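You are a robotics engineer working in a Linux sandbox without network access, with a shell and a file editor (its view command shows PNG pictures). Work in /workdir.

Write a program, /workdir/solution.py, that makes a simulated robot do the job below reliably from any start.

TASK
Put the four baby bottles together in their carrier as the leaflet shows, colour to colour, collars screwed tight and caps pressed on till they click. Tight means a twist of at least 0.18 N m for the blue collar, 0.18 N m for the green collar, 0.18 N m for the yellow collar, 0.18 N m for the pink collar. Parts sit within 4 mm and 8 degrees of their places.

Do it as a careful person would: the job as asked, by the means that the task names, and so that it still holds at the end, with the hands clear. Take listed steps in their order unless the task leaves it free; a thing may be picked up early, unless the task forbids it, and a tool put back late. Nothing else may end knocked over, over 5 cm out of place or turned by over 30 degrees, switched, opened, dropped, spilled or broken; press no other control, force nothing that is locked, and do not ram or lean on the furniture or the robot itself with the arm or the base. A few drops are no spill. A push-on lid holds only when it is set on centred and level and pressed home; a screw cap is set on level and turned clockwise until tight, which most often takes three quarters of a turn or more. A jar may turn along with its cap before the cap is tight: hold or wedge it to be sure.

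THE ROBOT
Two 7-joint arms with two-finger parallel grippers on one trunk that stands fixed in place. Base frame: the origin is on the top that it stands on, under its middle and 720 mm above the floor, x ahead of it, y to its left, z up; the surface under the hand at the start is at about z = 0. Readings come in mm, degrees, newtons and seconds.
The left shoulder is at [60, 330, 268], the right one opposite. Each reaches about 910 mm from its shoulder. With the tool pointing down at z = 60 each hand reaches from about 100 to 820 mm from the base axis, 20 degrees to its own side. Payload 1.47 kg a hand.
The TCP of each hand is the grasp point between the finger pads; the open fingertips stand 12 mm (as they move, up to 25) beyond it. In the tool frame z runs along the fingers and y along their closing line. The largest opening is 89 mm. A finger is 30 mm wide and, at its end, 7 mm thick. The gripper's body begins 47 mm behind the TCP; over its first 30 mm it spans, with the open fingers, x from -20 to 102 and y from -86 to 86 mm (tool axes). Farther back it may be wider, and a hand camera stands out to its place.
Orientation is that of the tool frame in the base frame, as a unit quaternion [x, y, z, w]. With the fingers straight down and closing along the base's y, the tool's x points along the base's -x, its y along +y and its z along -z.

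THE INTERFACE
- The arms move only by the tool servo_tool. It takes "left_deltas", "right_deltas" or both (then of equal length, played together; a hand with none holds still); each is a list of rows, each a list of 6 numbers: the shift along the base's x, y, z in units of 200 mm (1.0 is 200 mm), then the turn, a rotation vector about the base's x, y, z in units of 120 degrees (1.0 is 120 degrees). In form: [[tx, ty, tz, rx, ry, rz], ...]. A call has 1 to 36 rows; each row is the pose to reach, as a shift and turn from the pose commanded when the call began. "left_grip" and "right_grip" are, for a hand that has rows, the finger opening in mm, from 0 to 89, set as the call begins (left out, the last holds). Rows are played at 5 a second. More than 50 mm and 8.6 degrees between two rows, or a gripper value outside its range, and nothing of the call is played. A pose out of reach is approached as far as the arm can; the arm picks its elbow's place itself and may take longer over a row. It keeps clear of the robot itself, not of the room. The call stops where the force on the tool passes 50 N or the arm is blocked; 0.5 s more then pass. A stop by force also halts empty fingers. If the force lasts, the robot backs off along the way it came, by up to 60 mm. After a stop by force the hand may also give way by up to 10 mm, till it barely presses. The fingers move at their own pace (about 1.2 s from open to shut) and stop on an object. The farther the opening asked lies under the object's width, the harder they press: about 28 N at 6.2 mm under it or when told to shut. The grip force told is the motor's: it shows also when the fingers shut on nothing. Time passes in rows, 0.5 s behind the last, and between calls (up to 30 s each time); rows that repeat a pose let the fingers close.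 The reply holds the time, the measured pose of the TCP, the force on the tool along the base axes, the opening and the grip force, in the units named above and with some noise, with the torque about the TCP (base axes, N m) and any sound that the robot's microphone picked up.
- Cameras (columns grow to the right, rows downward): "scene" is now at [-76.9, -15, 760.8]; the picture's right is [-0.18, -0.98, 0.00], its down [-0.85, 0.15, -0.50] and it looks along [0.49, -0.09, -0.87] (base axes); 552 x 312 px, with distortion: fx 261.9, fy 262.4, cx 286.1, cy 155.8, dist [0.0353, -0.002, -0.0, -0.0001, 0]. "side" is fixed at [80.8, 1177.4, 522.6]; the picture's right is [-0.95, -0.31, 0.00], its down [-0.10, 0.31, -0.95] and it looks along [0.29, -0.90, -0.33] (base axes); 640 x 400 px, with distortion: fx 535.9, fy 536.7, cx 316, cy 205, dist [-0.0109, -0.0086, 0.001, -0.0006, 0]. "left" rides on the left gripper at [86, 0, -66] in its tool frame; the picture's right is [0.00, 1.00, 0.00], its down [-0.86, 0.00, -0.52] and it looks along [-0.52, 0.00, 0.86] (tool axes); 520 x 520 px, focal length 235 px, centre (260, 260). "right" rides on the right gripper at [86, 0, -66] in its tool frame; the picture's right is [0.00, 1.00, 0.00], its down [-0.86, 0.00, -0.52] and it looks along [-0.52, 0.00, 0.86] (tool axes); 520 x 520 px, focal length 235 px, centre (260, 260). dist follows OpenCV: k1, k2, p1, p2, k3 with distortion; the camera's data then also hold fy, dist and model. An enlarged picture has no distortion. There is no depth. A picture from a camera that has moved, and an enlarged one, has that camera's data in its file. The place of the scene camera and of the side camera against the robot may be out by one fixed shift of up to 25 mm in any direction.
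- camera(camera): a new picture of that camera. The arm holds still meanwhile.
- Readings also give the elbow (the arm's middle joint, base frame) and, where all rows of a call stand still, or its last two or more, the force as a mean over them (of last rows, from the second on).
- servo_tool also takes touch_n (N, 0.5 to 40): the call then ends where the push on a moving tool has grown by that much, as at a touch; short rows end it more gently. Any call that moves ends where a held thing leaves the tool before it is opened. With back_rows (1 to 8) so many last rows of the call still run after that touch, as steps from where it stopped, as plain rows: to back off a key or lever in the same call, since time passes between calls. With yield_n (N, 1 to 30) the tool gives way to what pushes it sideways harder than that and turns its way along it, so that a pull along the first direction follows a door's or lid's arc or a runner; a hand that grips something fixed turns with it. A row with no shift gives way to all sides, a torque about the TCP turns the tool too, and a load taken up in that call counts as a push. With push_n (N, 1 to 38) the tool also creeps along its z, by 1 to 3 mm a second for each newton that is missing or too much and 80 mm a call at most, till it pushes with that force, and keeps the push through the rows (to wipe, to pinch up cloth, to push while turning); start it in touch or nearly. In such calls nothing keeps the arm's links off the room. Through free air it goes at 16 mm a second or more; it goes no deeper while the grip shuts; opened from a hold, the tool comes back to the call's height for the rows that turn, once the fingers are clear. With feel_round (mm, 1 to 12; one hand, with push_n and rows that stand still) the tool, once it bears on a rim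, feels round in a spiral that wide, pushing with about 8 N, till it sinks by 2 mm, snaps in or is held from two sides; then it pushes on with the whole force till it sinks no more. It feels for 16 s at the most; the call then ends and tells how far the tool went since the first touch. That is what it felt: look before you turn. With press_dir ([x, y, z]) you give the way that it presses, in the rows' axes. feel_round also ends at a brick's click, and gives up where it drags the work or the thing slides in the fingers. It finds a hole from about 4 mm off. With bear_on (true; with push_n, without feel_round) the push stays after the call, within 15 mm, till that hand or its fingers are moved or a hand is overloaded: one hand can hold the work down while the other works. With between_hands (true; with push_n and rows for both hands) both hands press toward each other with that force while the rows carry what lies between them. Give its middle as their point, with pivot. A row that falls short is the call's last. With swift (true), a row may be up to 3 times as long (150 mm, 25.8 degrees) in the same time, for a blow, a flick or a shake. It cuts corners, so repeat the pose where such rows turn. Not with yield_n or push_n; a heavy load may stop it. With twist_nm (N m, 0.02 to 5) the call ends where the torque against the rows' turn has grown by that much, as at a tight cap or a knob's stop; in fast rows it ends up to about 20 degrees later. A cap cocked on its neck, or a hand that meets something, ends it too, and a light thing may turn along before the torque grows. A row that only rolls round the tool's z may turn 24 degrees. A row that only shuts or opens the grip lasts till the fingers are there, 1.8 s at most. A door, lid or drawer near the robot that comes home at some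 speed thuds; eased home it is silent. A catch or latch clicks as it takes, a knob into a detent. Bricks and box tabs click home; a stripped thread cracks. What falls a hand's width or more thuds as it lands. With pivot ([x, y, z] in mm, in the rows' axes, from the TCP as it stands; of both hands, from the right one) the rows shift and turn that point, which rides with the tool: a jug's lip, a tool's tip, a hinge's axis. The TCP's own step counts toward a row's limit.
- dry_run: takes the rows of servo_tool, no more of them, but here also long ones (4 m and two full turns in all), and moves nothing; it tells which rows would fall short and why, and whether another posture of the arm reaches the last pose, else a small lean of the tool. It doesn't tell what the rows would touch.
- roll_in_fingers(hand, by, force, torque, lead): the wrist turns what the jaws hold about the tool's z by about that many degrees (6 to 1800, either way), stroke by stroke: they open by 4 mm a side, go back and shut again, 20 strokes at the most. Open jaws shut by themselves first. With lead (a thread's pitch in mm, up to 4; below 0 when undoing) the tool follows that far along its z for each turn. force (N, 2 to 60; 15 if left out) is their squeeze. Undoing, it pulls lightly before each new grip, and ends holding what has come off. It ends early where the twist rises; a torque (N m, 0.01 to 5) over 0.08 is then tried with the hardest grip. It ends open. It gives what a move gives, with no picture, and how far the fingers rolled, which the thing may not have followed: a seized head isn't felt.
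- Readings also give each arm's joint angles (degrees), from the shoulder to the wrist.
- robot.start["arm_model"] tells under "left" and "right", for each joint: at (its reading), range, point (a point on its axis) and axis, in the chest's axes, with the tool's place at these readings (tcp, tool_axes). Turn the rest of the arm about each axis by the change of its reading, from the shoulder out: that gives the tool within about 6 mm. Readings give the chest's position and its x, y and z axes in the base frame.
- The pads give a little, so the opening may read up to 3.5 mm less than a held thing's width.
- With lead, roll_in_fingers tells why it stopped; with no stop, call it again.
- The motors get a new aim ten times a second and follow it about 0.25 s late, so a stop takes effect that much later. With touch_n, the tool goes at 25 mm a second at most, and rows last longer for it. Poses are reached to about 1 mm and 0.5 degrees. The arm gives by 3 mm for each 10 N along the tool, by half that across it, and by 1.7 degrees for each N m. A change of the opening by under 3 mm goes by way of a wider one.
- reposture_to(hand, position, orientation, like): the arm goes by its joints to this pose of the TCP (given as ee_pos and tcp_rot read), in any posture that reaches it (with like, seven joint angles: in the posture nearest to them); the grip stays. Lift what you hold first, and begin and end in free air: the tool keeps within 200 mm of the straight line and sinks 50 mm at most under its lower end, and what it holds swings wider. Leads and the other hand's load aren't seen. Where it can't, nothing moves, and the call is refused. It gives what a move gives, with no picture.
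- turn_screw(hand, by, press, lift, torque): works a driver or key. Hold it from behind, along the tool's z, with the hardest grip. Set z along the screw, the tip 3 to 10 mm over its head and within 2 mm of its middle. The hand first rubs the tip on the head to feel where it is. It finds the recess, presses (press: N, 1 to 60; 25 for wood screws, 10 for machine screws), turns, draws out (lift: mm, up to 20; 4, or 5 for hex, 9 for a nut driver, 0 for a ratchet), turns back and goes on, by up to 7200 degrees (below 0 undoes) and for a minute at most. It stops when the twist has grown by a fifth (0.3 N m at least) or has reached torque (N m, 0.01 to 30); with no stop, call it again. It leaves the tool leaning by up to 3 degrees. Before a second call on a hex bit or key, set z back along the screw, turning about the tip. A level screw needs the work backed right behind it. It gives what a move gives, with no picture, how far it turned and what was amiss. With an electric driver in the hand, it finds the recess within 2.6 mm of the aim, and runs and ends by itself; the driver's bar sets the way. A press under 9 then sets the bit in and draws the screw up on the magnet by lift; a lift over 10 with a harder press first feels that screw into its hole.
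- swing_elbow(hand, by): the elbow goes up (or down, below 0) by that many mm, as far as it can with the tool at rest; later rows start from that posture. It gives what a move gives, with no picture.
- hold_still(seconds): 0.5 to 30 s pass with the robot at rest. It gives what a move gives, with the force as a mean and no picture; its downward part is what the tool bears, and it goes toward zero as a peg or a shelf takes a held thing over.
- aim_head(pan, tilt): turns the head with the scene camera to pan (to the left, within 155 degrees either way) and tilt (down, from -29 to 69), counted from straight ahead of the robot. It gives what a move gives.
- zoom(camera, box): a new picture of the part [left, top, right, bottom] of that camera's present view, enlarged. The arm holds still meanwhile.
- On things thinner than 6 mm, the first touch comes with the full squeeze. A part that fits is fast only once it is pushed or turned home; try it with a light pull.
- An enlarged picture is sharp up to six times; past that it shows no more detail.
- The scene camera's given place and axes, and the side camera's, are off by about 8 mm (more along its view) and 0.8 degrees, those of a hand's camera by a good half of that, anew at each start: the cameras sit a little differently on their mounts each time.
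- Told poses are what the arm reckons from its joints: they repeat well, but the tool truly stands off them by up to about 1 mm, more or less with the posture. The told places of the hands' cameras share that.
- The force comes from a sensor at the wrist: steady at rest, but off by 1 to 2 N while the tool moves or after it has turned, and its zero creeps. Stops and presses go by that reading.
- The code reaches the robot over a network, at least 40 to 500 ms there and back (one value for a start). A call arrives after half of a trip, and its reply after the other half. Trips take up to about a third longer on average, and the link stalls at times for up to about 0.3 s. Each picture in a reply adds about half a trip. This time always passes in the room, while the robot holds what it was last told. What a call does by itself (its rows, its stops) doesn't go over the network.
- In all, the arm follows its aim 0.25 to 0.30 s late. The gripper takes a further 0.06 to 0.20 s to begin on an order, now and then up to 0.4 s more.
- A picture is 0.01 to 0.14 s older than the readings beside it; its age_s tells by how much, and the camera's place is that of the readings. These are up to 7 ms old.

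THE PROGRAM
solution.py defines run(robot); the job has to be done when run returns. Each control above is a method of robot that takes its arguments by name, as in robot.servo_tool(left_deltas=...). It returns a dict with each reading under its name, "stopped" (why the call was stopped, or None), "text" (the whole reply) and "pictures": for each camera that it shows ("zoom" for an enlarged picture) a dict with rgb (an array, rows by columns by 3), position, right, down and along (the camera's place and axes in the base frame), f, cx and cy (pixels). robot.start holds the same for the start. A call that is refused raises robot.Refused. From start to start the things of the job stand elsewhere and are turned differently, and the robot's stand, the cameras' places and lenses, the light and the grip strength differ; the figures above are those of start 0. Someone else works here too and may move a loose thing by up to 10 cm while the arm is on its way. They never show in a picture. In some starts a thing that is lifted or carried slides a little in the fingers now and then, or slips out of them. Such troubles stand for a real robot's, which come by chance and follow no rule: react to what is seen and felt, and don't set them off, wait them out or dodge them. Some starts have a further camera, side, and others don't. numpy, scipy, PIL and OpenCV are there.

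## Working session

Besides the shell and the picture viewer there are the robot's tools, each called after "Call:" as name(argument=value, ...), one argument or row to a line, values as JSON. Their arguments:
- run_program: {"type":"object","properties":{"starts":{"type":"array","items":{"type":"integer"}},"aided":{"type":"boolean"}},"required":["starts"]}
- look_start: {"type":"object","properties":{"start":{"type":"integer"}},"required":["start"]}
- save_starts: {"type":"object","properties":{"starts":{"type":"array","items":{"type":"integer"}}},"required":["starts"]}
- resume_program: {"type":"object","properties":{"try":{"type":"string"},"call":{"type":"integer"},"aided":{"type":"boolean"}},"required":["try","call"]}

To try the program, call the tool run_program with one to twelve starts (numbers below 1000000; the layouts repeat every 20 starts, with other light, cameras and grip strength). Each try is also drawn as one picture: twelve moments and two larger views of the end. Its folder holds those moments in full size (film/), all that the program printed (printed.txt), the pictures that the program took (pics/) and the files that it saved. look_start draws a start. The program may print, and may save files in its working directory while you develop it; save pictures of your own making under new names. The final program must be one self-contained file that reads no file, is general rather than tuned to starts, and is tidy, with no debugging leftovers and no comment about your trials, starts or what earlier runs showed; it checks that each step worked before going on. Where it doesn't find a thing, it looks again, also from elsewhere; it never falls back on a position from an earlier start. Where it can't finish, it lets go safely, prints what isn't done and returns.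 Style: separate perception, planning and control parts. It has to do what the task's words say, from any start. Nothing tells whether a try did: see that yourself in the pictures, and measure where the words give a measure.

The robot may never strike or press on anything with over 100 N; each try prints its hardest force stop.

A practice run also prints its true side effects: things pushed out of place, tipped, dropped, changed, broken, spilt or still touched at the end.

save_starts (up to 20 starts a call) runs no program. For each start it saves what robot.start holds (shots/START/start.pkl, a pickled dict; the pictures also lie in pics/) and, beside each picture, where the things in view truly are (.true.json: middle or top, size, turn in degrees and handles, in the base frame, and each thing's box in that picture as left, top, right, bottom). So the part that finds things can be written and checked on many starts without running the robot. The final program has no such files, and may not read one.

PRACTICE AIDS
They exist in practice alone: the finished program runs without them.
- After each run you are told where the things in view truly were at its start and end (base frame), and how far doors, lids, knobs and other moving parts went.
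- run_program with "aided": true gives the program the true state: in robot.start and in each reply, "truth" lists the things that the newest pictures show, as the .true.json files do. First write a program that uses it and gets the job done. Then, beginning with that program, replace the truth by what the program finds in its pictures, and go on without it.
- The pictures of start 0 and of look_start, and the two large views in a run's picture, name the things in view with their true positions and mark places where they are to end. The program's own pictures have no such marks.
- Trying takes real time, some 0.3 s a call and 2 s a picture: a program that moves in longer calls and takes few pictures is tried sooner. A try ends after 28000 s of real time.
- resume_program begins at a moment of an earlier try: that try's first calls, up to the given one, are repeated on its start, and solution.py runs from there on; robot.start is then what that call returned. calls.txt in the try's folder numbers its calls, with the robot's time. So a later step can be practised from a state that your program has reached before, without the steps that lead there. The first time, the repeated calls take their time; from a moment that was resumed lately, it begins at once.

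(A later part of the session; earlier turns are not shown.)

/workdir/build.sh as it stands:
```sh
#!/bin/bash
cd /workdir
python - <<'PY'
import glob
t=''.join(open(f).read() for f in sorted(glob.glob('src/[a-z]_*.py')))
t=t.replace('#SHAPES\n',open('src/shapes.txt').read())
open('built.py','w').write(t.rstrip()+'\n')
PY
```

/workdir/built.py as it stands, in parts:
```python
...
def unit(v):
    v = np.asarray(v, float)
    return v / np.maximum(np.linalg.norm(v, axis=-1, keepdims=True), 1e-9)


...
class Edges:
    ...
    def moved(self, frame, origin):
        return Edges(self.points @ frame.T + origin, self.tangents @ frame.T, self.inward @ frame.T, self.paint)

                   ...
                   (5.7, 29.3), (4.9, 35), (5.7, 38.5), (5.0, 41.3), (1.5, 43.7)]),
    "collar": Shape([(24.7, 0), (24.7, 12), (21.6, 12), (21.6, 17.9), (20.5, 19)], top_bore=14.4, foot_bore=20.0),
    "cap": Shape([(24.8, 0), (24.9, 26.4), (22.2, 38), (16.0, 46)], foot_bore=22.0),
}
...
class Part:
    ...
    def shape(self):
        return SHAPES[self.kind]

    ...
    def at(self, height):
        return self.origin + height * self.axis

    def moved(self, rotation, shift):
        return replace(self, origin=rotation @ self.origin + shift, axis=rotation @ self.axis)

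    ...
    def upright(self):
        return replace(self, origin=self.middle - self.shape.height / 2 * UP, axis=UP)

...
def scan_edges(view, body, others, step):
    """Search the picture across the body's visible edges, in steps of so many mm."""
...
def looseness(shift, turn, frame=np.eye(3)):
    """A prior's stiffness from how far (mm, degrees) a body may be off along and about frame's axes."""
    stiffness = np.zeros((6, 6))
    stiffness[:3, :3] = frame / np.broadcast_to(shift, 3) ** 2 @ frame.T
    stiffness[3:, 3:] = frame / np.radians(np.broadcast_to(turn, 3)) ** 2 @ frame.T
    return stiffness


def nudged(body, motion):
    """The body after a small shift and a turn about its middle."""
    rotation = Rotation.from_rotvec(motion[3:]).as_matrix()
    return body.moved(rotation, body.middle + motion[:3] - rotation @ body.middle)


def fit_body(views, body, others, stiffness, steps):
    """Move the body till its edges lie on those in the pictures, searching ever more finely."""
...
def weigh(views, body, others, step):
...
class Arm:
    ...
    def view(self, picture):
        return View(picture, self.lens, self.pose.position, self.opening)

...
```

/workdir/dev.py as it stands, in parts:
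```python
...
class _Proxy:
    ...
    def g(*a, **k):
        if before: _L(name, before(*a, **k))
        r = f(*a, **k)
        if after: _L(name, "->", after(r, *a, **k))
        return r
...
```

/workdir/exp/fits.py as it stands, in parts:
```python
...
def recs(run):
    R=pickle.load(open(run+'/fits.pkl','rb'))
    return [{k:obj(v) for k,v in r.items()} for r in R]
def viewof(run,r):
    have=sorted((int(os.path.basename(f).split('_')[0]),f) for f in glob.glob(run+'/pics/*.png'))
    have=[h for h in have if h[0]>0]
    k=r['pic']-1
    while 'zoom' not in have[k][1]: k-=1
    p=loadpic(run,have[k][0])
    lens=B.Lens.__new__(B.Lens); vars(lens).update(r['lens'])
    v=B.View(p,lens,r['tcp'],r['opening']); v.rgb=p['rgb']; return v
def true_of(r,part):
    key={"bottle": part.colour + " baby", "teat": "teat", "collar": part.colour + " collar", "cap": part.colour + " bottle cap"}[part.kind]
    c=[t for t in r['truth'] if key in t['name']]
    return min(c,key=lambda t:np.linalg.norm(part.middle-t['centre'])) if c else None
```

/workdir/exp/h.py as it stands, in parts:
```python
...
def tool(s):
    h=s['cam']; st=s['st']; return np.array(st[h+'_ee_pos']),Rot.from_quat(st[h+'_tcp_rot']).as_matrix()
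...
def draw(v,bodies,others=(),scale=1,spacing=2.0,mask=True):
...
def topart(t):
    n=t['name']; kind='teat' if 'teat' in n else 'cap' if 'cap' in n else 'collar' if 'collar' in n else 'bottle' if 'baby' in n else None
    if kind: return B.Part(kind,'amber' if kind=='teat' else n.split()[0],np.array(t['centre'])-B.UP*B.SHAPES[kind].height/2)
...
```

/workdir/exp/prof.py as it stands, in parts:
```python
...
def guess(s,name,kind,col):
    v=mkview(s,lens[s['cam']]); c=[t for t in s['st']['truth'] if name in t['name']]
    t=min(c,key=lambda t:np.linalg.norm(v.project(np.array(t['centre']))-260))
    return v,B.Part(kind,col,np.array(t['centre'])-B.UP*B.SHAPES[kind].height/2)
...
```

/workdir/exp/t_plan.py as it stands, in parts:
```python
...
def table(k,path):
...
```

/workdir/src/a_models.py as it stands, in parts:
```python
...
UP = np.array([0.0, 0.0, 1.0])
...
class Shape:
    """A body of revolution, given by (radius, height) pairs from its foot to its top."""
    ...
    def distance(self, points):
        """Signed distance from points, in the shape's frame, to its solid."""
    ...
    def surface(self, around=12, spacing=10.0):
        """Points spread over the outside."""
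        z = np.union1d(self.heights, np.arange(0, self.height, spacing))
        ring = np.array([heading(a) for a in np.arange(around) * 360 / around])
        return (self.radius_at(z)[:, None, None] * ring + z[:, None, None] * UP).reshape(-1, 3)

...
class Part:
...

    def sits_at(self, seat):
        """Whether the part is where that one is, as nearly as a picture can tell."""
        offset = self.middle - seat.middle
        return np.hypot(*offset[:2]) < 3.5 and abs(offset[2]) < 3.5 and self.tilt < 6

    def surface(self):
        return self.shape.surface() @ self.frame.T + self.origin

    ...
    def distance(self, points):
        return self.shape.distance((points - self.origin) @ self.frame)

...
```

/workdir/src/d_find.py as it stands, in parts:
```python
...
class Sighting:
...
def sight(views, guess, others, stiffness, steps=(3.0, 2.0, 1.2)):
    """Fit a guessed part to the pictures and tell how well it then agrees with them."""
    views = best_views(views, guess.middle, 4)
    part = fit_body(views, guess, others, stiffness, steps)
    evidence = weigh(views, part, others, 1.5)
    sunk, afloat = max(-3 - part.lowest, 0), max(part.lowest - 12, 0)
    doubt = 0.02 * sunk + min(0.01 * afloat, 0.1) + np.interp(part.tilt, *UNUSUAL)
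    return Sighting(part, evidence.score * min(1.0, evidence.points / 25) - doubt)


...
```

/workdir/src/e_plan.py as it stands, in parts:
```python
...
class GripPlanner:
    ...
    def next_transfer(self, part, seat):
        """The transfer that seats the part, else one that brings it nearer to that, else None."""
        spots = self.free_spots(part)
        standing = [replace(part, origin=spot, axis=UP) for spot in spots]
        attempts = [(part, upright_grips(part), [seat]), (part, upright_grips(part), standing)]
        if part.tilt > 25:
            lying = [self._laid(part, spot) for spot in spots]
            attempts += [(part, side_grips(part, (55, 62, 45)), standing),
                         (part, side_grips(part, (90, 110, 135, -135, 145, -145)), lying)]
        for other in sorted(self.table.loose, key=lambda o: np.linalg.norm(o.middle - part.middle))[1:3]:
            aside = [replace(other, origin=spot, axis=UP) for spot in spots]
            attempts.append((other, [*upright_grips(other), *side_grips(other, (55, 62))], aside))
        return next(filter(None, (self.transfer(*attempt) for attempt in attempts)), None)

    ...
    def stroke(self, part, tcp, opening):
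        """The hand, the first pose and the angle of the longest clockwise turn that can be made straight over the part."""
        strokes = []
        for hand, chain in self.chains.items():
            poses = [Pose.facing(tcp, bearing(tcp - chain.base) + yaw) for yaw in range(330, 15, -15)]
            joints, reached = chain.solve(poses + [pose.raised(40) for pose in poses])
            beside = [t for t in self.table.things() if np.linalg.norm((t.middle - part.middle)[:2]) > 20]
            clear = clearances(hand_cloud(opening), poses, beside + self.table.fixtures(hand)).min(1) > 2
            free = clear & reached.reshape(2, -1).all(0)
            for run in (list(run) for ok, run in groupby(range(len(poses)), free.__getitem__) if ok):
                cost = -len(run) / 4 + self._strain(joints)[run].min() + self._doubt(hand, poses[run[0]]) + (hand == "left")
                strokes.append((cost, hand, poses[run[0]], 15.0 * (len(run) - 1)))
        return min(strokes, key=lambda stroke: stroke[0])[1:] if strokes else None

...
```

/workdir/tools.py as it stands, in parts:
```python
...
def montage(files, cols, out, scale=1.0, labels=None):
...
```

View /workdir/view/a.png

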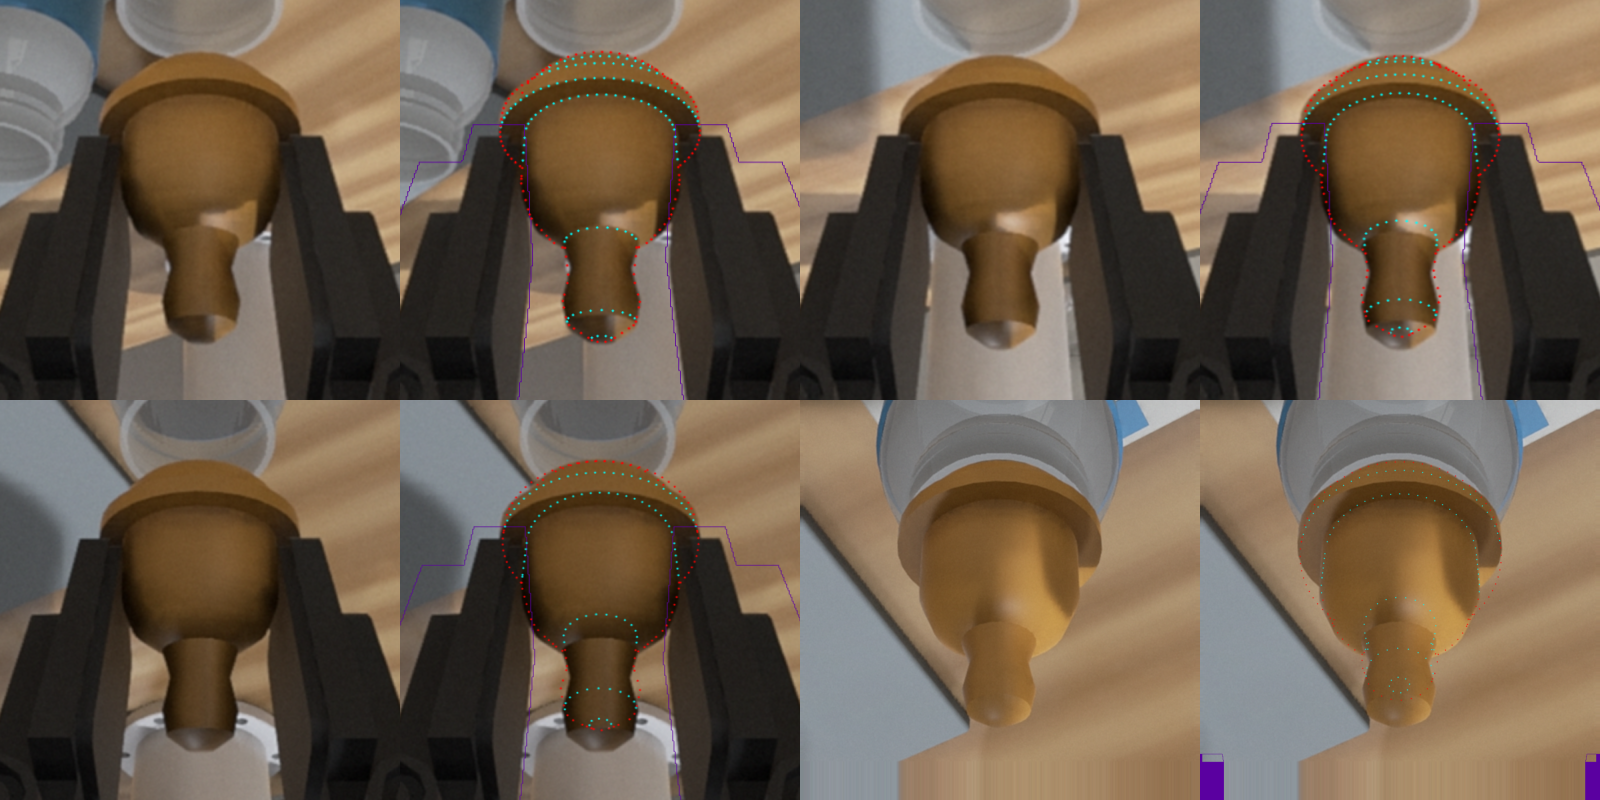

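```bash
cd /workdir; cat > exp/w2.py <<'EOF'
from fits import *
from built import *
def snugness(view, body, others, step=0.25):
    scan = scan_edges(view, body, others, step)
    if not scan: return 0.0
    peaks = scan.response >= ndimage.maximum_filter1d(scan.response, 5, axis=1)
    return float((np.minimum(scan.response, 0.55) * peaks * np.exp(-0.5 * (scan.offsets / 0.45) ** 2)).max(1).mean())
def true_part(r,part):
    t=true_of(r,part); return t
if __name__=='__main__':
  for run,ns in (('runs/014_start3',(183,213,225,229,238,330,348,353,314)),):
    for r in recs(run):
        if r['n'] in ns and isinstance(r['result'],B.Part) and len(r['steps'])>3:
            v=viewof(run,r); g=r['guess']; t=true_of(r,g); print('#',r['n'],g.name,'true tilt',t['tilt'])
            ax=unit(np.cross(g.axis,v.eye-g.middle))
            for lean in (-18,-12,-6,0,6,12,18):
                if g.kind=='bottle': lean/=2
                t0=time.time()
                p=nudged(g,np.r_[0,0,0,ax*np.radians(lean)])
                if g.kind=='bottle': p=p.moved(np.eye(3),g.at(90)-p.at(90))
                p=fit_body([v],p,r['others'],looseness(4,6),(1.0,0.6,0.4,0.3,0.2))
                print('   ',lean,'err',p.middle-t['centre'],'tilt %.1f'%p.tilt,'snug %.3f'%snugness(v,p,r['others']),'score %.2f'%weigh([v],p,r['others'],1.0).score,'%.2fs'%(time.time()-t0))
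EOF
python exp/w2.py
```

```text
# 183 blue bottle true tilt 0
    -9.0 err [ 4.42 -2.15 -1.06] tilt 10.1 snug 0.255 score 0.46 0.02s
    -6.0 err [-0.04  0.4  -0.27] tilt 0.6 snug 0.368 score 0.51 0.01s
    -3.0 err [-0.13  0.47 -0.38] tilt 0.6 snug 0.372 score 0.52 0.01s
    0.0 err [-1.87  1.93 -1.37] tilt 1.8 snug 0.335 score 0.54 0.01s
    3.0 err [-1.94  2.02  0.85] tilt 4.0 snug 0.298 score 0.59 0.01s
    6.0 err [-1.97  2.04  0.88] tilt 4.1 snug 0.300 score 0.59 0.01s
    9.0 err [-2.49  2.57  2.3 ] tilt 8.5 snug 0.253 score 0.61 0.01s
# 213 blue bottle true tilt 3
    -9.0 err [0.61 0.46 0.66] tilt 2.9 snug 0.379 score 0.52 0.02s
    -6.0 err [0.57 0.49 0.61] tilt 3.0 snug 0.375 score 0.52 0.01s
    -3.0 err [0.57 0.5  0.59] tilt 3.0 snug 0.377 score 0.52 0.01s
    0.0 err [-0.73  2.12  1.87] tilt 1.0 snug 0.282 score 0.57 0.01s
    3.0 err [-1.15  3.    2.95] tilt 4.8 snug 0.269 score 0.58 0.01s
    6.0 err [-1.72  4.21  2.32] tilt 7.7 snug 0.274 score 0.60 0.01s
    9.0 err [-1.98  4.78  2.8 ] tilt 9.3 snug 0.271 score 0.57 0.01s
# 225 blue bottle true tilt 0
    -9.0 err [ 0.52 10.91  5.63] tilt 9.1 snug 0.111 score 0.23 0.02s
    -6.0 err [0.01 9.61 7.29] tilt 4.3 snug 0.117 score 0.21 0.02s
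    -3.0 err [-2.35  8.76  9.24] tilt 0.8 snug 0.115 score 0.21 0.02s
    0.0 err [-2.93  8.47  5.95] tilt 1.6 snug 0.107 score 0.20 0.02s
    3.0 err [-4.8   7.15  7.7 ] tilt 3.6 snug 0.121 score 0.20 0.02s
    6.0 err [-4.32  7.37  8.95] tilt 5.5 snug 0.120 score 0.17 0.02s
    9.0 err [-8.7   6.38  7.53] tilt 11.8 snug 0.112 score 0.19 0.02s
# 229 blue bottle true tilt 0
    -9.0 err [ 1.38  0.37 -0.43] tilt 0.3 snug 0.376 score 0.46 0.02s
    -6.0 err [ 1.37  0.36 -0.45] tilt 0.3 snug 0.376 score 0.46 0.02s
    -3.0 err [-1.02 -0.8   1.63] tilt 4.5 snug 0.261 score 0.53 0.02s
    0.0 err [-2.09 -2.4   4.16] tilt 11.0 snug 0.225 score 0.60 0.02s
    3.0 err [-1.2  -2.51  3.49] tilt 11.6 snug 0.271 score 0.55 0.02s
    6.0 err [-1.68 -2.08  4.13] tilt 11.7 snug 0.244 score 0.56 0.02s
    9.0 err [-2.25 -2.85  4.3 ] tilt 14.4 snug 0.256 score 0.57 0.02s
# 238 blue bottle true tilt 10
    -9.0 err [0.85 2.28 0.21] tilt 10.6 snug 0.308 score 0.60 0.02s
    -6.0 err [-0.19 -1.17 -0.44] tilt 7.8 snug 0.308 score 0.66 0.01s
    -3.0 err [-0.52 -2.04 -0.52] tilt 6.4 snug 0.285 score 0.67 0.01s
    0.0 err [-0.6  -2.13 -0.52] tilt 6.0 snug 0.281 score 0.68 0.01s
    3.0 err [-0.6  -2.05 -0.39] tilt 5.8 snug 0.270 score 0.68 0.01s
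    6.0 err [-0.23 -1.3   0.38] tilt 4.6 snug 0.269 score 0.67 0.01s
    9.0 err [-0.15 -1.22  0.57] tilt 4.3 snug 0.267 score 0.66 0.01s
# 314 teat true tilt 1
    -18 err [-2.38  3.   -1.71] tilt 13.4 snug 0.321 score 0.78 0.01s
    -12 err [-0.51  1.33 -0.79] tilt 1.8 snug 0.404 score 0.82 0.01s
    -6 err [-0.46  1.29 -0.71] tilt 1.0 snug 0.403 score 0.82 0.01s
    0 err [-0.33  1.16 -0.51] tilt 0.1 snug 0.402 score 0.82 0.01s
    6 err [-0.15  0.94 -0.24] tilt 1.4 snug 0.410 score 0.82 0.01s
    12 err [-0.94  1.63 -1.18] tilt 2.4 snug 0.398 score 0.83 0.01s
    18 err [ 0.62  0.03 -1.13] tilt 16.3 snug 0.325 score 0.80 0.01s
# 330 teat true tilt 1
    -18 err [-2.58  1.74 -1.36] tilt 14.0 snug 0.313 score 0.69 0.01s
    -12 err [-1.28  0.92 -1.17] tilt 1.5 snug 0.399 score 0.75 0.01s
    -6 err [-0.96  0.74 -0.85] tilt 1.0 snug 0.414 score 0.75 0.01s
    0 err [-0.68  0.57 -0.58] tilt 1.1 snug 0.408 score 0.75 0.01s
    6 err [-0.08  0.16 -1.35] tilt 10.2 snug 0.316 score 0.80 0.01s
    12 err [ 0.04  0.01 -1.52] tilt 13.6 snug 0.300 score 0.80 0.01s
    18 err [ 0.56 -0.41 -1.29] tilt 17.2 snug 0.278 score 0.80 0.01s
# 348 teat true tilt 15
    -18 err [-0.42  0.41 -0.71] tilt 14.5 snug 0.416 score 0.76 0.01s
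    -12 err [-0.51  0.45 -0.84] tilt 14.1 snug 0.413 score 0.77 0.01s
    -6 err [ 1.41 -0.58 -0.48] tilt 1.4 snug 0.333 score 0.83 0.01s
    0 err [ 1.54 -0.69 -0.48] tilt 0.1 snug 0.326 score 0.83 0.01s
    6 err [ 1.67 -0.7  -0.52] tilt 2.0 snug 0.311 score 0.82 0.01s
    12 err [ 2.35 -1.21  0.2 ] tilt 6.6 snug 0.290 score 0.82 0.01s
    18 err [ 3.24 -1.19 -0.75] tilt 18.7 snug 0.296 score 0.79 0.01s
# 353 teat true tilt 19
    -18 err [-0.54  0.64  0.08] tilt 18.5 snug 0.445 score 0.72 0.02s
    -12 err [-0.49  0.61  0.15] tilt 18.2 snug 0.445 score 0.72 0.02s
    -6 err [-0.53  0.61 -0.11] tilt 16.7 snug 0.430 score 0.73 0.02s
    0 err [ 1.23 -0.44  1.08] tilt 0.8 snug 0.313 score 0.67 0.02s
    6 err [ 1.64 -0.69  1.34] tilt 2.2 snug 0.293 score 0.66 0.02s
    12 err [ 2.74 -1.56  2.21] tilt 8.6 snug 0.264 score 0.63 0.02s
    18 err [ 2.95 -1.76 -1.3 ] tilt 14.4 snug 0.222 score 0.50 0.02s
```

```bash
cd /workdir; cat >> src/b_fit.py <<'EOF'


def snugness(view, body, others):
    """How exactly the body's edges lie on those in a close picture."""
    scan = scan_edges(view, body, others, 0.25)
    if not scan:
        return 0.0
    peaks = scan.response >= ndimage.maximum_filter1d(scan.response, 5, axis=1)
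    return float((np.minimum(scan.response, 0.55) * peaks * np.exp(-0.5 * (scan.offsets / 0.45) ** 2)).max(1).mean())


def fit_closely(view, guess, others, stiffness):
    """Fit a part to one close picture, starting from many leans and depths, which such a picture tells worst."""
    def rating(part):
        motion = np.r_[part.middle - guess.middle, np.cross(guess.axis, part.axis)]
        return snugness(view, part, others) - 0.006 * np.sqrt(motion @ stiffness @ motion)

    best, ray = guess, unit(guess.middle - view.eye)
    hinge = unit(np.cross(guess.axis, ray)) * np.radians(min(200 / guess.size, 6))
    for leans, depths, steps in ((range(-3, 4), (0, -5, 5), (1.2, 0.6, 0.4, 0.3)), ((-0.4, 0, 0.4), (0, -2, 2), (0.4, 0.3, 0.2, 0.2))):
        starts = [nudged(best, np.r_[depth * ray, lean * hinge]) for lean, depth in product(leans, depths)]
        best = max((fit_body([view], start, others, stiffness, steps) for start in starts), key=rating)
    return best
EOF
./build.sh; cat > exp/w3.py <<'EOF'
from fits import *
from built import *
import collections
S=collections.defaultdict(list)
for run in sys.argv[1:]:
    for r in recs(run):
        g=r['guess']
        if not isinstance(g,B.Part) or len(r['steps'])<=3: continue
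        t=true_of(r,g)
        if not t or np.linalg.norm(g.middle-t['centre'])>12: continue
        v=viewof(run,r); mode={2.0:'sight',1.5:'held' if len(r['steps'])==6 else 'seated'}.get(r['steps'][0],'other')
        if mode=='other': continue
        t0=time.time()
        if mode=='sight': g=fit_body([v],g,r['others'],r['stiffness'],(2.0,1.2))
        p=fit_closely(v,g,r['others'],r['stiffness']); dt=time.time()-t0
        o=r['result']
        row=[np.linalg.norm((o.middle-t['centre'])[:2]),(o.middle-t['centre'])[2],abs(o.tilt-t['tilt']),np.linalg.norm((p.middle-t['centre'])[:2]),(p.middle-t['centre'])[2],abs(p.tilt-t['tilt']),snugness(v,p,r['others']),weigh([v],p,r['others'],1.0).score,dt]
        S[mode,g.kind].append(row)
        if row[3]>1.6 or abs(row[4])>2 or row[5]>2.5 or row[6]<0.3: print(run[-6:],r['n'],mode,g.name,'true tilt',t['tilt'],np.array(row))
for k,v in sorted(S.items()):
    v=np.array(v); print(k,len(v),'mean',v.mean(0),'max',abs(v).max(0)[:6],'min',v.min(0)[6:8])
EOF
python exp/w3.py runs/014_start0 runs/014_start3
```

```text
start0 117 sight teat true tilt 0 [0.56 1.89 0.07 1.08 2.63 0.23 0.43 0.81 0.33]
start3 78 sight blue bottle true tilt 0 [ 4.8   4.37 13.86  3.49  3.88 11.07  0.3   0.65  0.48]
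start3 85 held blue bottle true tilt 14 [ 6.67  2.9  10.73  6.64  0.98 10.87  0.25  0.57  0.31]
start3 125 sight yellow bottle true tilt 0 [ 2.03 -1.1   3.09  2.66 -0.39  5.35  0.3   0.56  0.41]
start3 229 sight blue bottle true tilt 0 [ 2.66  2.99 10.9   2.88  3.46 11.83  0.27  0.55  0.48]
start3 249 seated blue bottle true tilt 0 [1.84 0.16 0.33 2.04 0.31 0.43 0.38 0.64 0.53]
start3 298 held teat true tilt 2 [ 2.43 -1.72  0.76  2.6  -1.9   0.57  0.42  0.84  0.26]
start3 336 held teat true tilt 9 [ 0.62 -0.92  4.71  2.12 -1.57  0.46  0.4   0.77  0.24]
start3 374 sight green cap true tilt 0 [ 1.09 -2.13  0.16  1.1  -2.11  0.21  0.51  0.93  0.33]
start3 381 held green cap true tilt 0 [ 1.14 -2.73  0.56  1.13 -2.72  0.56  0.5   0.82  0.22]
start3 396 held green collar true tilt 0 [ 1.71 -1.67  0.42  1.71 -1.7   0.41  0.48  0.73  0.3 ]
start3 416 sight pink collar true tilt 0 [ 1.91 -1.33  0.23  1.86 -1.41  0.31  0.44  0.86  0.44]
('held', 'bottle') 17 mean [1.89 0.87 2.16 0.88 0.12 0.94 0.37 0.63 0.31] max [ 6.67  2.9  10.73  6.64  1.71 10.87] min [0.25 0.51]
('held', 'cap') 4 mean [ 0.65 -1.62  0.38  0.65 -1.62  0.38  0.51  0.89  0.22] max [1.14 2.73 0.56 1.13 2.72 0.56] min [0.5  0.82]
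('held', 'collar') 10 mean [ 0.81 -1.24  1.59  0.78 -1.37  0.32  0.44  0.64  0.29] max [1.71 1.67 4.91 1.71 1.74 0.47] min [0.41 0.55]
('held', 'teat') 14 mean [ 1.01 -0.8   3.45  1.09 -0.73  0.8   0.43  0.78  0.25] max [ 2.43  1.72 14.08  2.6   1.9   2.24] min [0.4  0.65]
('seated', 'bottle') 8 mean [1.13 0.63 0.34 1.2  0.72 0.46 0.38 0.63 0.47] max [1.84 1.21 0.51 2.04 1.37 0.73] min [0.37 0.57]
('seated', 'collar') 5 mean [ 0.48 -1.14  0.57  0.48 -1.21  0.54  0.44  0.82  0.52] max [1.14 1.45 0.86 1.1  1.55 0.93] min [0.42 0.78]
('seated', 'teat') 8 mean [0.49 0.29 2.62 0.58 0.43 0.42 0.44 0.78 0.39] max [ 1.    0.46 18.36  0.95  1.08  0.96] min [0.41 0.68]
('sight', 'bottle') 13 mean [1.31 0.76 2.25 1.28 0.82 2.28 0.36 0.61 0.45] max [ 4.8   4.37 13.86  3.49  3.88 11.83] min [0.27 0.41]
('sight', 'cap') 4 mean [ 0.69 -1.25  0.25  0.7  -1.24  0.28  0.51  0.92  0.35] max [1.09 2.13 0.34 1.1  2.11 0.36] min [0.51 0.92]
('sight', 'collar') 8 mean [ 0.88 -1.25  0.29  0.87 -1.25  0.3   0.45  0.85  0.43] max [1.91 1.65 0.53 1.86 1.63 0.49] min [0.44 0.78]
('sight', 'teat') 10 mean [1.14 0.45 2.06 0.9  0.75 0.33 0.43 0.7  0.35] max [ 4.03  1.89 10.94  1.27  2.63  0.59] min [0.4  0.59]
```

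```bash
cd /workdir; cat > exp/w1.py <<'EOF'
from fits import *
from built import *
run='runs/014_start3'; R=recs(run); ims=[]
for r in R:
    if r['n'] in (78,85,125,229) and isinstance(r['result'],B.Part) and len(r['steps'])>3:
        v=viewof(run,r); g=r['guess']; t=true_of(r,g); print(r['n'],g.middle,g.tilt,t)
        p=fit_closely(v,g,r['others'],r['stiffness']); print(p.middle,p.tilt,snugness(v,p,r['others']))
        if t['tilt']==0:
            q=fit_body([v],topart(t),r['others'],looseness(3,3),(0.5,0.3,0.2)); print('  from truth',q.middle,q.tilt,snugness(v,q,r['others']))
        ims+=[draw(v,[p],spacing=2.5)]
tools.montage(ims,4,'view/a.png',0.75)
EOF
python exp/w1.py
```

```text
78 [501.03 131.52  57.85] 19.31489642995912 {'name': 'blue baby bottle', 'centre': [504.0, 126.0, 55.0], 'size': [51.0, 51.0, 110.0], 'yaw': 13.0, 'tilt': 0, 'foot_top_z': [0.0, 110.0]}
[502.63 129.21  58.83] 11.015391283243432 0.30259693587824543
  from truth [505.07 125.18  55.9 ] 0.07121406216608404 0.3583479062364197
85 [479.83 540.43  96.94] 0.11462901062033452 {'name': 'blue baby bottle', 'centre': [485.0, 543.0, 94.0], 'size': [51.0, 51.0, 110.0], 'yaw': 103.0, 'tilt': 14, 'foot_top_z': [33.0, 155.0]}
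[478.71 540.89  94.98] 3.130841502500359 0.25318237664231147
125 [461.33 398.37  62.39] 5.00291046245682 {'name': 'yellow baby bottle', 'centre': [460.0, 395.0, 63.0], 'size': [51.0, 51.0, 110.0], 'yaw': 23.0, 'tilt': 0, 'foot_top_z': [8.0, 118.0]}
[459.65 395.77  63.14] 0.10471423791940515 0.353862742505865
  from truth [459.65 395.77  63.14] 0.10158640640824 0.3530656042835464
229 [ 484.54 -120.57   59.71] 6.218618067755906 {'name': 'blue baby bottle', 'centre': [485.0, -119.0, 55.0], 'size': [51.0, 51.0, 110.0], 'yaw': 27.0, 'tilt': 0, 'foot_top_z': [0.0, 110.0]}
[ 486.26 -118.71   54.31] 0.18307445149150842 0.3779330709660526
  from truth [ 486.24 -118.72   54.3 ] 0.19035022572639074 0.3757296361175389
```

View /workdir/view/a.png

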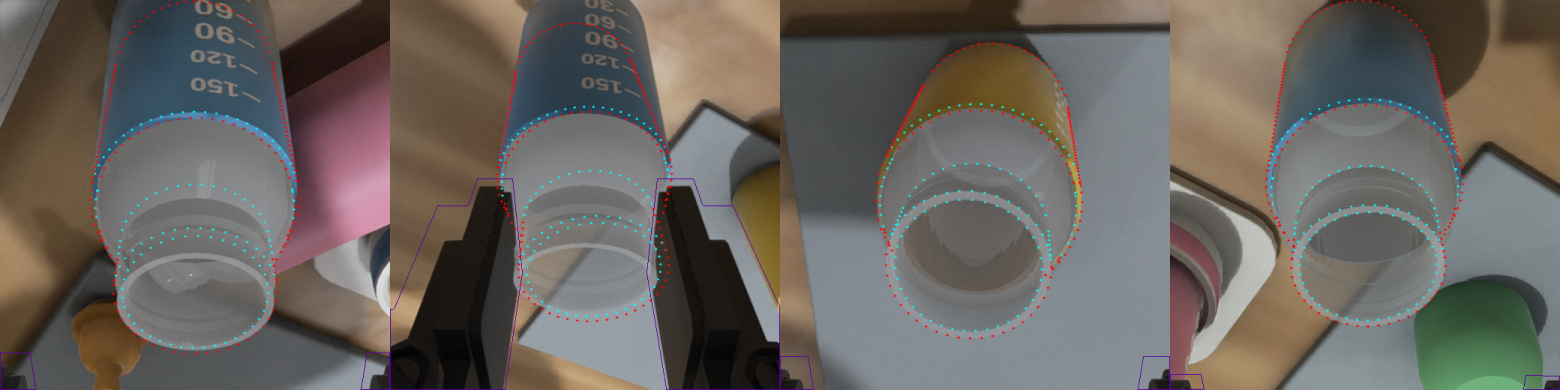

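```bash
cd /workdir; python - <<'EOF'
s=open('src/b_fit.py').read()
i=s.index('def fit_closely')
s=s[:i]+'''def fit_closely(view, guess, others, stiffness):
    """Fit a part to one close picture, starting from many leans and depths, which such a picture tells worst."""
    def rating(part):
        motion = np.r_[part.middle - guess.middle, np.cross(guess.axis, part.axis)]
        return snugness(view, part, others) - 0.006 * min(np.sqrt(motion @ stiffness @ motion), 4)

    def best_near(part, leans, depths, steps, *extra):
        starts = [nudged(part, np.r_[depth * ray, lean * hinge]) for lean, depth in product(leans, depths)]
        return max((fit_body([view], start, others, stiffness, steps) for start in [*starts, *extra]), key=rating)

    ray, rough = unit(guess.middle - view.eye), (1.2, 0.6, 0.4, 0.3)
    hinge = unit(np.cross(guess.axis, ray)) * np.radians(min(200 / guess.size, 6))
    best = best_near(guess, range(-3, 4), (0, -5, 5), rough, guess.upright())
    for _ in range(2):
        if snugness(view, best, others) < SNUG:
            best = best_near(fit_body([view], best, others, stiffness, (2.5, 1.5)), range(-5, 6), (0, -8, 8), rough, best)
    return best_near(best, (-0.4, 0, 0.4), (0, -2, 2), (0.4, 0.3, 0.2, 0.2))
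'''
s=s.replace('def snugness(','SNUG = 0.33\n\n\ndef snugness(')
open('src/b_fit.py','w').write(s)
EOF
./build.sh; cat > exp/w3.py <<'EOF'
from fits import *
from built import *
import collections
S=collections.defaultdict(list); rng=np.random.default_rng(1)
pert=float(sys.argv[1])
for run in sys.argv[2:]:
    for r in recs(run):
        g=r['guess']
        if not isinstance(g,B.Part) or len(r['steps'])<=3: continue
        t=true_of(r,g)
        if not t or np.linalg.norm(g.middle-t['centre'])>15: continue
        v=viewof(run,r); mode={2.0:'sight',1.5:'held' if len(r['steps'])==6 else 'seated'}.get(r['steps'][0],'other')
        if mode=='other': continue
        t0=time.time()
        if pert: g=nudged(g,np.random.default_rng(r['n']).multivariate_normal(np.zeros(6),np.linalg.inv(r['stiffness']))*pert)
        p=fit_closely(v,g,r['others'],r['stiffness']); dt=time.time()-t0
        row=[np.linalg.norm((p.middle-t['centre'])[:2]),(p.middle-t['centre'])[2],abs(p.tilt-t['tilt']),snugness(v,p,r['others']),weigh([v],p,r['others'],1.0).score,dt]
        S[mode,g.kind].append(row)
        if row[0]>2.2 or abs(row[1])>2.8 or row[2]>2.5 or row[3]<0.33: print(run[-6:],r['n'],mode,g.name,'true tilt',t['tilt'],np.array(row))
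for k,v in sorted(S.items()):
    v=np.array(v); print(k,len(v),'mean',v.mean(0),'max',abs(v).max(0)[:3],'min',v.min(0)[3:5])
EOF
python exp/w3.py 0 runs/014_start0 runs/014_start3 > /tmp/a & python exp/w3.py 1 runs/014_start0 runs/014_start3; wait; cat /tmp/a
```

```text
start3 85 held blue bottle true tilt 14 [ 3.54 19.73 12.65  0.26  0.7   0.96]
start3 298 held teat true tilt 2 [ 2.78 -2.09  0.51  0.42  0.84  0.25]
('held', 'bottle') 17 mean [0.71 1.24 1.05 0.37 0.63 0.53] max [ 3.54 19.73 12.65] min [0.26 0.51]
('held', 'cap') 4 mean [ 0.65 -1.62  0.38  0.51  0.89  0.23] max [1.13 2.72 0.57] min [0.5  0.82]
('held', 'collar') 10 mean [ 0.78 -1.36  0.32  0.44  0.64  0.3 ] max [1.72 1.75 0.47] min [0.41 0.55]
('held', 'teat') 14 mean [ 1.12 -0.81  0.89  0.43  0.78  0.25] max [2.78 2.09 2.4 ] min [0.4  0.69]
('seated', 'bottle') 8 mean [1.21 0.72 0.46 0.38 0.63 0.53] max [2.12 1.32 0.78] min [0.37 0.57]
('seated', 'collar') 5 mean [ 0.48 -1.22  0.54  0.44  0.81  0.55] max [1.12 1.55 0.91] min [0.42 0.78]
('seated', 'teat') 8 mean [0.59 0.52 0.57 0.44 0.78 0.4 ] max [0.88 1.01 1.18] min [0.41 0.69]
('sight', 'bottle') 14 mean [0.9  0.22 0.13 0.38 0.58 0.59] max [1.43 1.32 0.65] min [0.35 0.41]
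('sight', 'cap') 4 mean [ 0.69 -1.23  0.29  0.51  0.92  0.34] max [1.1  2.12 0.37] min [0.51 0.92]
('sight', 'collar') 8 mean [ 0.86 -1.26  0.32  0.45  0.85  0.49] max [1.85 1.64 0.47] min [0.44 0.78]
('sight', 'teat') 10 mean [0.87 0.72 0.34 0.43 0.7  0.39] max [1.3  2.31 0.69] min [0.4  0.59]
start3 85 held blue bottle true tilt 14 [7.79 4.83 8.1  0.26 0.6  1.08]
start3 298 held teat true tilt 2 [ 2.6  -1.9   0.57  0.42  0.84  0.24]
('held', 'bottle') 17 mean [0.95 0.35 0.78 0.37 0.63 0.4 ] max [7.79 4.83 8.1 ] min [0.26 0.51]
('held', 'cap') 4 mean [ 0.65 -1.62  0.38  0.51  0.89  0.23] max [1.13 2.72 0.56] min [0.5  0.82]
('held', 'collar') 10 mean [ 0.78 -1.37  0.32  0.44  0.64  0.32] max [1.71 1.74 0.47] min [0.41 0.55]
('held', 'teat') 14 mean [ 1.09 -0.73  0.8   0.43  0.78  0.25] max [2.6  1.9  2.24] min [0.4  0.65]
('seated', 'bottle') 8 mean [1.2  0.72 0.46 0.38 0.63 0.51] max [2.04 1.37 0.73] min [0.37 0.57]
('seated', 'collar') 5 mean [ 0.48 -1.21  0.54  0.44  0.82  0.59] max [1.1  1.55 0.93] min [0.42 0.78]
('seated', 'teat') 8 mean [0.58 0.43 0.42 0.44 0.78 0.4 ] max [0.95 1.08 0.96] min [0.41 0.68]
('sight', 'bottle') 14 mean [0.9  0.23 0.13 0.38 0.58 0.53] max [1.44 1.35 0.65] min [0.35 0.41]
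('sight', 'cap') 4 mean [ 0.7  -1.24  0.28  0.51  0.92  0.35] max [1.1  2.11 0.36] min [0.51 0.92]
('sight', 'collar') 8 mean [ 0.86 -1.26  0.3   0.45  0.85  0.47] max [1.86 1.64 0.47] min [0.43 0.78]
('sight', 'teat') 10 mean [0.89 0.75 0.33 0.43 0.7  0.35] max [1.28 2.62 0.61] min [0.4  0.59]
```

```bash
cd /workdir; cat > exp/w4.py <<'EOF'
from fits import *
from built import *
import collections
S=collections.defaultdict(list)
for run in sys.argv[1:]:
    for r in recs(run):
        g=r['result']
        if not isinstance(g,B.Part) or len(r['steps'])<=3 or g.kind=='bottle': continue
        t=true_of(r,g)
        if not t or np.linalg.norm(g.middle-t['centre'])>15: continue
        v=viewof(run,r); mode={2.0:'sight',1.5:'held' if len(r['steps'])==6 else 'seated'}.get(r['steps'][0],'other')
        p=fit_closely(v,g,r['others'],r['stiffness'])
        e=p.middle-t['centre']; ray=unit(p.middle-v.eye)
        S[mode,g.kind].append(np.r_[e@v.tool[1],e@ray/np.linalg.norm(p.middle-v.eye)*100,p.lowest-t['foot_top_z'][0],p.at(p.shape.height)[2]-t['foot_top_z'][1],t['size']])
for k,v in sorted(S.items()):
    v=np.array(v); print(k,len(v),'mean',v.mean(0),'sd',v.std(0)[:4])
EOF
python exp/w4.py runs/014_start0 & python exp/w4.py runs/014_start3 >/tmp/a; wait; echo; cat /tmp/a
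```

```text
('held', 'cap') 3 mean [-0.32 -0.16  1.26  0.96 -2.06 -1.26 50.   50.   46.  ] sd [0.42 0.12 0.61 0.62]
('held', 'collar') 4 mean [ 0.01 -0.14  1.3   0.78 -0.8  -1.16 50.   50.   19.  ] sd [0.42 0.2  0.25 0.41]
('held', 'teat') 6 mean [-0.57 -0.46  0.34  0.55 -0.42 -0.8  35.   35.   44.  ] sd [0.36 0.26 0.68 0.58]
('seated', 'collar') 4 mean [ 0.19 -0.14  1.15  0.54 -0.86 -0.67 50.   50.   19.  ] sd [0.27 0.12 0.23 0.19]
('seated', 'teat') 4 mean [ 0.23 -0.17 -0.35 -0.25  0.38  0.14 35.   35.   44.  ] sd [0.35 0.31 0.36 0.26]
('sight', 'cap') 3 mean [-0.   -0.37  0.94  0.5  -1.07 -0.94 50.   50.   46.  ] sd [0.39 0.2  0.81 0.55]
('sight', 'collar') 5 mean [ 0.06 -0.36  1.04  0.53 -0.71 -0.56 50.   50.   19.  ] sd [0.41 0.35 0.32 0.29]
('sight', 'teat') 6 mean [ 0.88 -0.22 -1.14 -0.87  1.16  0.92 35.   35.   44.  ] sd [0.24 0.2  0.89 0.5 ]

('held', 'cap') 1 mean [-1.14 -0.01  2.72  2.34 -2.96 -2.72 50.   50.   46.  ] sd [0. 0. 0. 0.]
('held', 'collar') 6 mean [ 0.36  0.47  1.51  0.63 -1.37 -3.85 50.   50.   19.  ] sd [0.27 0.64 0.16 0.23]
('held', 'teat') 8 mean [-1.15 -0.3   1.42  1.67 -0.05 -3.59 35.   35.   44.  ] sd [0.48 0.29 0.61 0.65]
('seated', 'collar') 1 mean [ 0.61  0.8   1.39  0.53 -1.16 -0.79 50.   50.   19.  ] sd [0. 0. 0. 0.]
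('seated', 'teat') 4 mean [-0.14 -0.24 -0.46 -0.22  1.37 -1.72 35.   35.   44.  ] sd [0.42 0.34 0.4  0.34]
('sight', 'cap') 1 mean [ 1.04  0.2   2.13  0.78 -2.21 -2.11 50.   50.   46.  ] sd [0. 0. 0. 0.]
('sight', 'collar') 3 mean [ 1.07  0.59  1.55  0.47 -1.13 -1.04 50.   50.   19.  ] sd [0.37 0.42 0.08 0.15]
('sight', 'teat') 4 mean [ 0.08 -0.24 -0.29 -0.19  0.34  0.13 35.   35.   44.  ] sd [0.51 0.33 0.6  0.49]
```

```bash
cd /workdir; for s in 0 3; do awk -F'[][ ]+' '{n=substr($1,2)+0} n<(S==0?301:446)' S=$s runs/014_start$s/log.txt | grep -E "^#[0-9]+ \[[0-9]+\] +[lr] ([5-9]|[1-3][0-9]) \{[^t]*\}" | sed -E 's/^(#[0-9]+) \[[0-9]+\] +([lr]) ([0-9]+) .* q \[ *([-0-9]+) +([-0-9]+) +([-0-9]+) +([-0-9]+) +([-0-9]+) +([-0-9]+) +([-0-9]+)\].*/\2:\4,\5,\6,\8,j\x37/' | sed 's/,j7//' | tr '\n' ' '; echo; echo; done
```

```text
l:-41,-44,-13,-9 r:-5,-56,-31,-26 l:48,30,14,-7 l:43,17,13,-4 l:38,5,12,-1 l:32,-5,10,1 l:33,33,34,-20 l:-37,-45,-15,-11 r:-5,-56,-31,-26 l:-5,15,6,-3 l:-40,-44,-14,-9 r:49,18,-17,7 r:60,-5,0,0 r:-10,-53,-29,-23 l:-20,10,6,-2 l:17,35,30,-22 l:-45,-44,-11,-8 r:50,-13,-15,-4 r:-5,-56,-31,-26 l:-17,12,69,-14 l:-6,27,57,-18 l:-65,-43,2,1 r:52,-2,-30,-1 r:62,6,-12,2 

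l:-43,-44,-12,-8 r:9,-63,-35,-32 l:40,7,7,-1 l:-18,-50,-26,-19 r:13,-65,-36,-34 l:0,5,-26,3 l:10,8,-20,72 l:-10,42,-22,62 l:52,14,1,0 l:44,2,3,0 l:-14,-51,-28,-21 r:96,15,-47,13 r:18,-68,-36,-36 l:30,-16,-22,-8 l:42,-17,-12,-4 l:48,26,-3,3 l:-12,-52,-28,-22 r:99,34,-54,29 r:88,46,-162,13 l:58,13,-6,2 l:-5,-56,-32,-26 r:87,46,-162,13 l:64,2,-17,1 l:60,7,-21,1 l:60,-2,-30,-1 l:1,-59,-33,-29 r:171,59,-100,66 r:100,58,-85,64 r:153,27,-94,40 r:133,49,-110,47 
```

```bash
cd /workdir; python - <<'EOF'
def sub(path, old, new, count=1):
    s=open(path).read(); assert s.count(old)>=1, (path, old); open(path,'w').write(s.replace(old,new,count))
sub('src/shapes.txt','Shape([(24.7, 0), (24.7, 12), (21.6, 12), (21.6, 17.9), (20.5, 19)], top_bore=14.4','Shape([(24.6, 0), (24.6, 12), (21.5, 12), (21.5, 17.9), (20.4, 19)], top_bore=14.3')
sub('src/shapes.txt','Shape([(24.8, 0), (24.9, 26.4), (22.2, 38), (16.0, 46)]','Shape([(24.65, 0), (24.75, 26.4), (22.05, 38), (15.9, 46)]')
sub('src/a_models.py','''    def sits_at(self, seat):''','''    def above_table(self):
        return self.moved(np.eye(3), max(-self.lowest, 0.0) * UP)

    def sits_at(self, seat):''')
# planner: blockers only when they are near
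sub('src/e_plan.py','''        for other in sorted(self.table.loose, key=lambda o: np.linalg.norm(o.middle - part.middle))[1:3]:
''','''        near = [other for other in self.table.loose if other is not part and part.distance(other.surface()).min() < 70]
        for other in sorted(near, key=lambda other: np.linalg.norm(other.middle - part.middle)):
''')
sub('src/e_plan.py',"for yaw in range(330, 15, -15)]","for yaw in range(315, 30, -15)]")
sub('src/d_find.py',"return Sighting(part, evidence.score * min(1.0, evidence.points / 25) - doubt)","return Sighting(part.above_table(), evidence.score * min(1.0, evidence.points / 25) - doubt)")
EOF
grep -n "sight(" src/*.py | cut -c1-150
```

```text
src/d_find.py:69:def sight(views, guess, others, stiffness, steps=(3.0, 2.0, 1.2)):
src/d_find.py:102:        sightings = [sight(self.views, guess, self.known, looseness(6, 12)) for guess in guesses]
src/d_find.py:108:        return [sight(self.views, p, self.known + [o for o in parts if o is not p], looseness(2.0, 3.0), (1.2, 0.3))
src/d_find.py:126:                rough = [sight(self.views, self._resting(kind, colour, spot, axis), others, stiffness, (3.5,))
src/d_find.py:129:                fine = [sight(self.views, part, others, stiffness) for part in likely]
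src/d_find.py:130:                sightings += fine + [sight(self.views, s.part.reversed(), others, stiffness)
src/g_job.py:168:        found = [sight([close], part, table.things(part), looseness(5, 4), (2.0, 1.2, 0.7, 0.4, 0.3, 0.2))]
```

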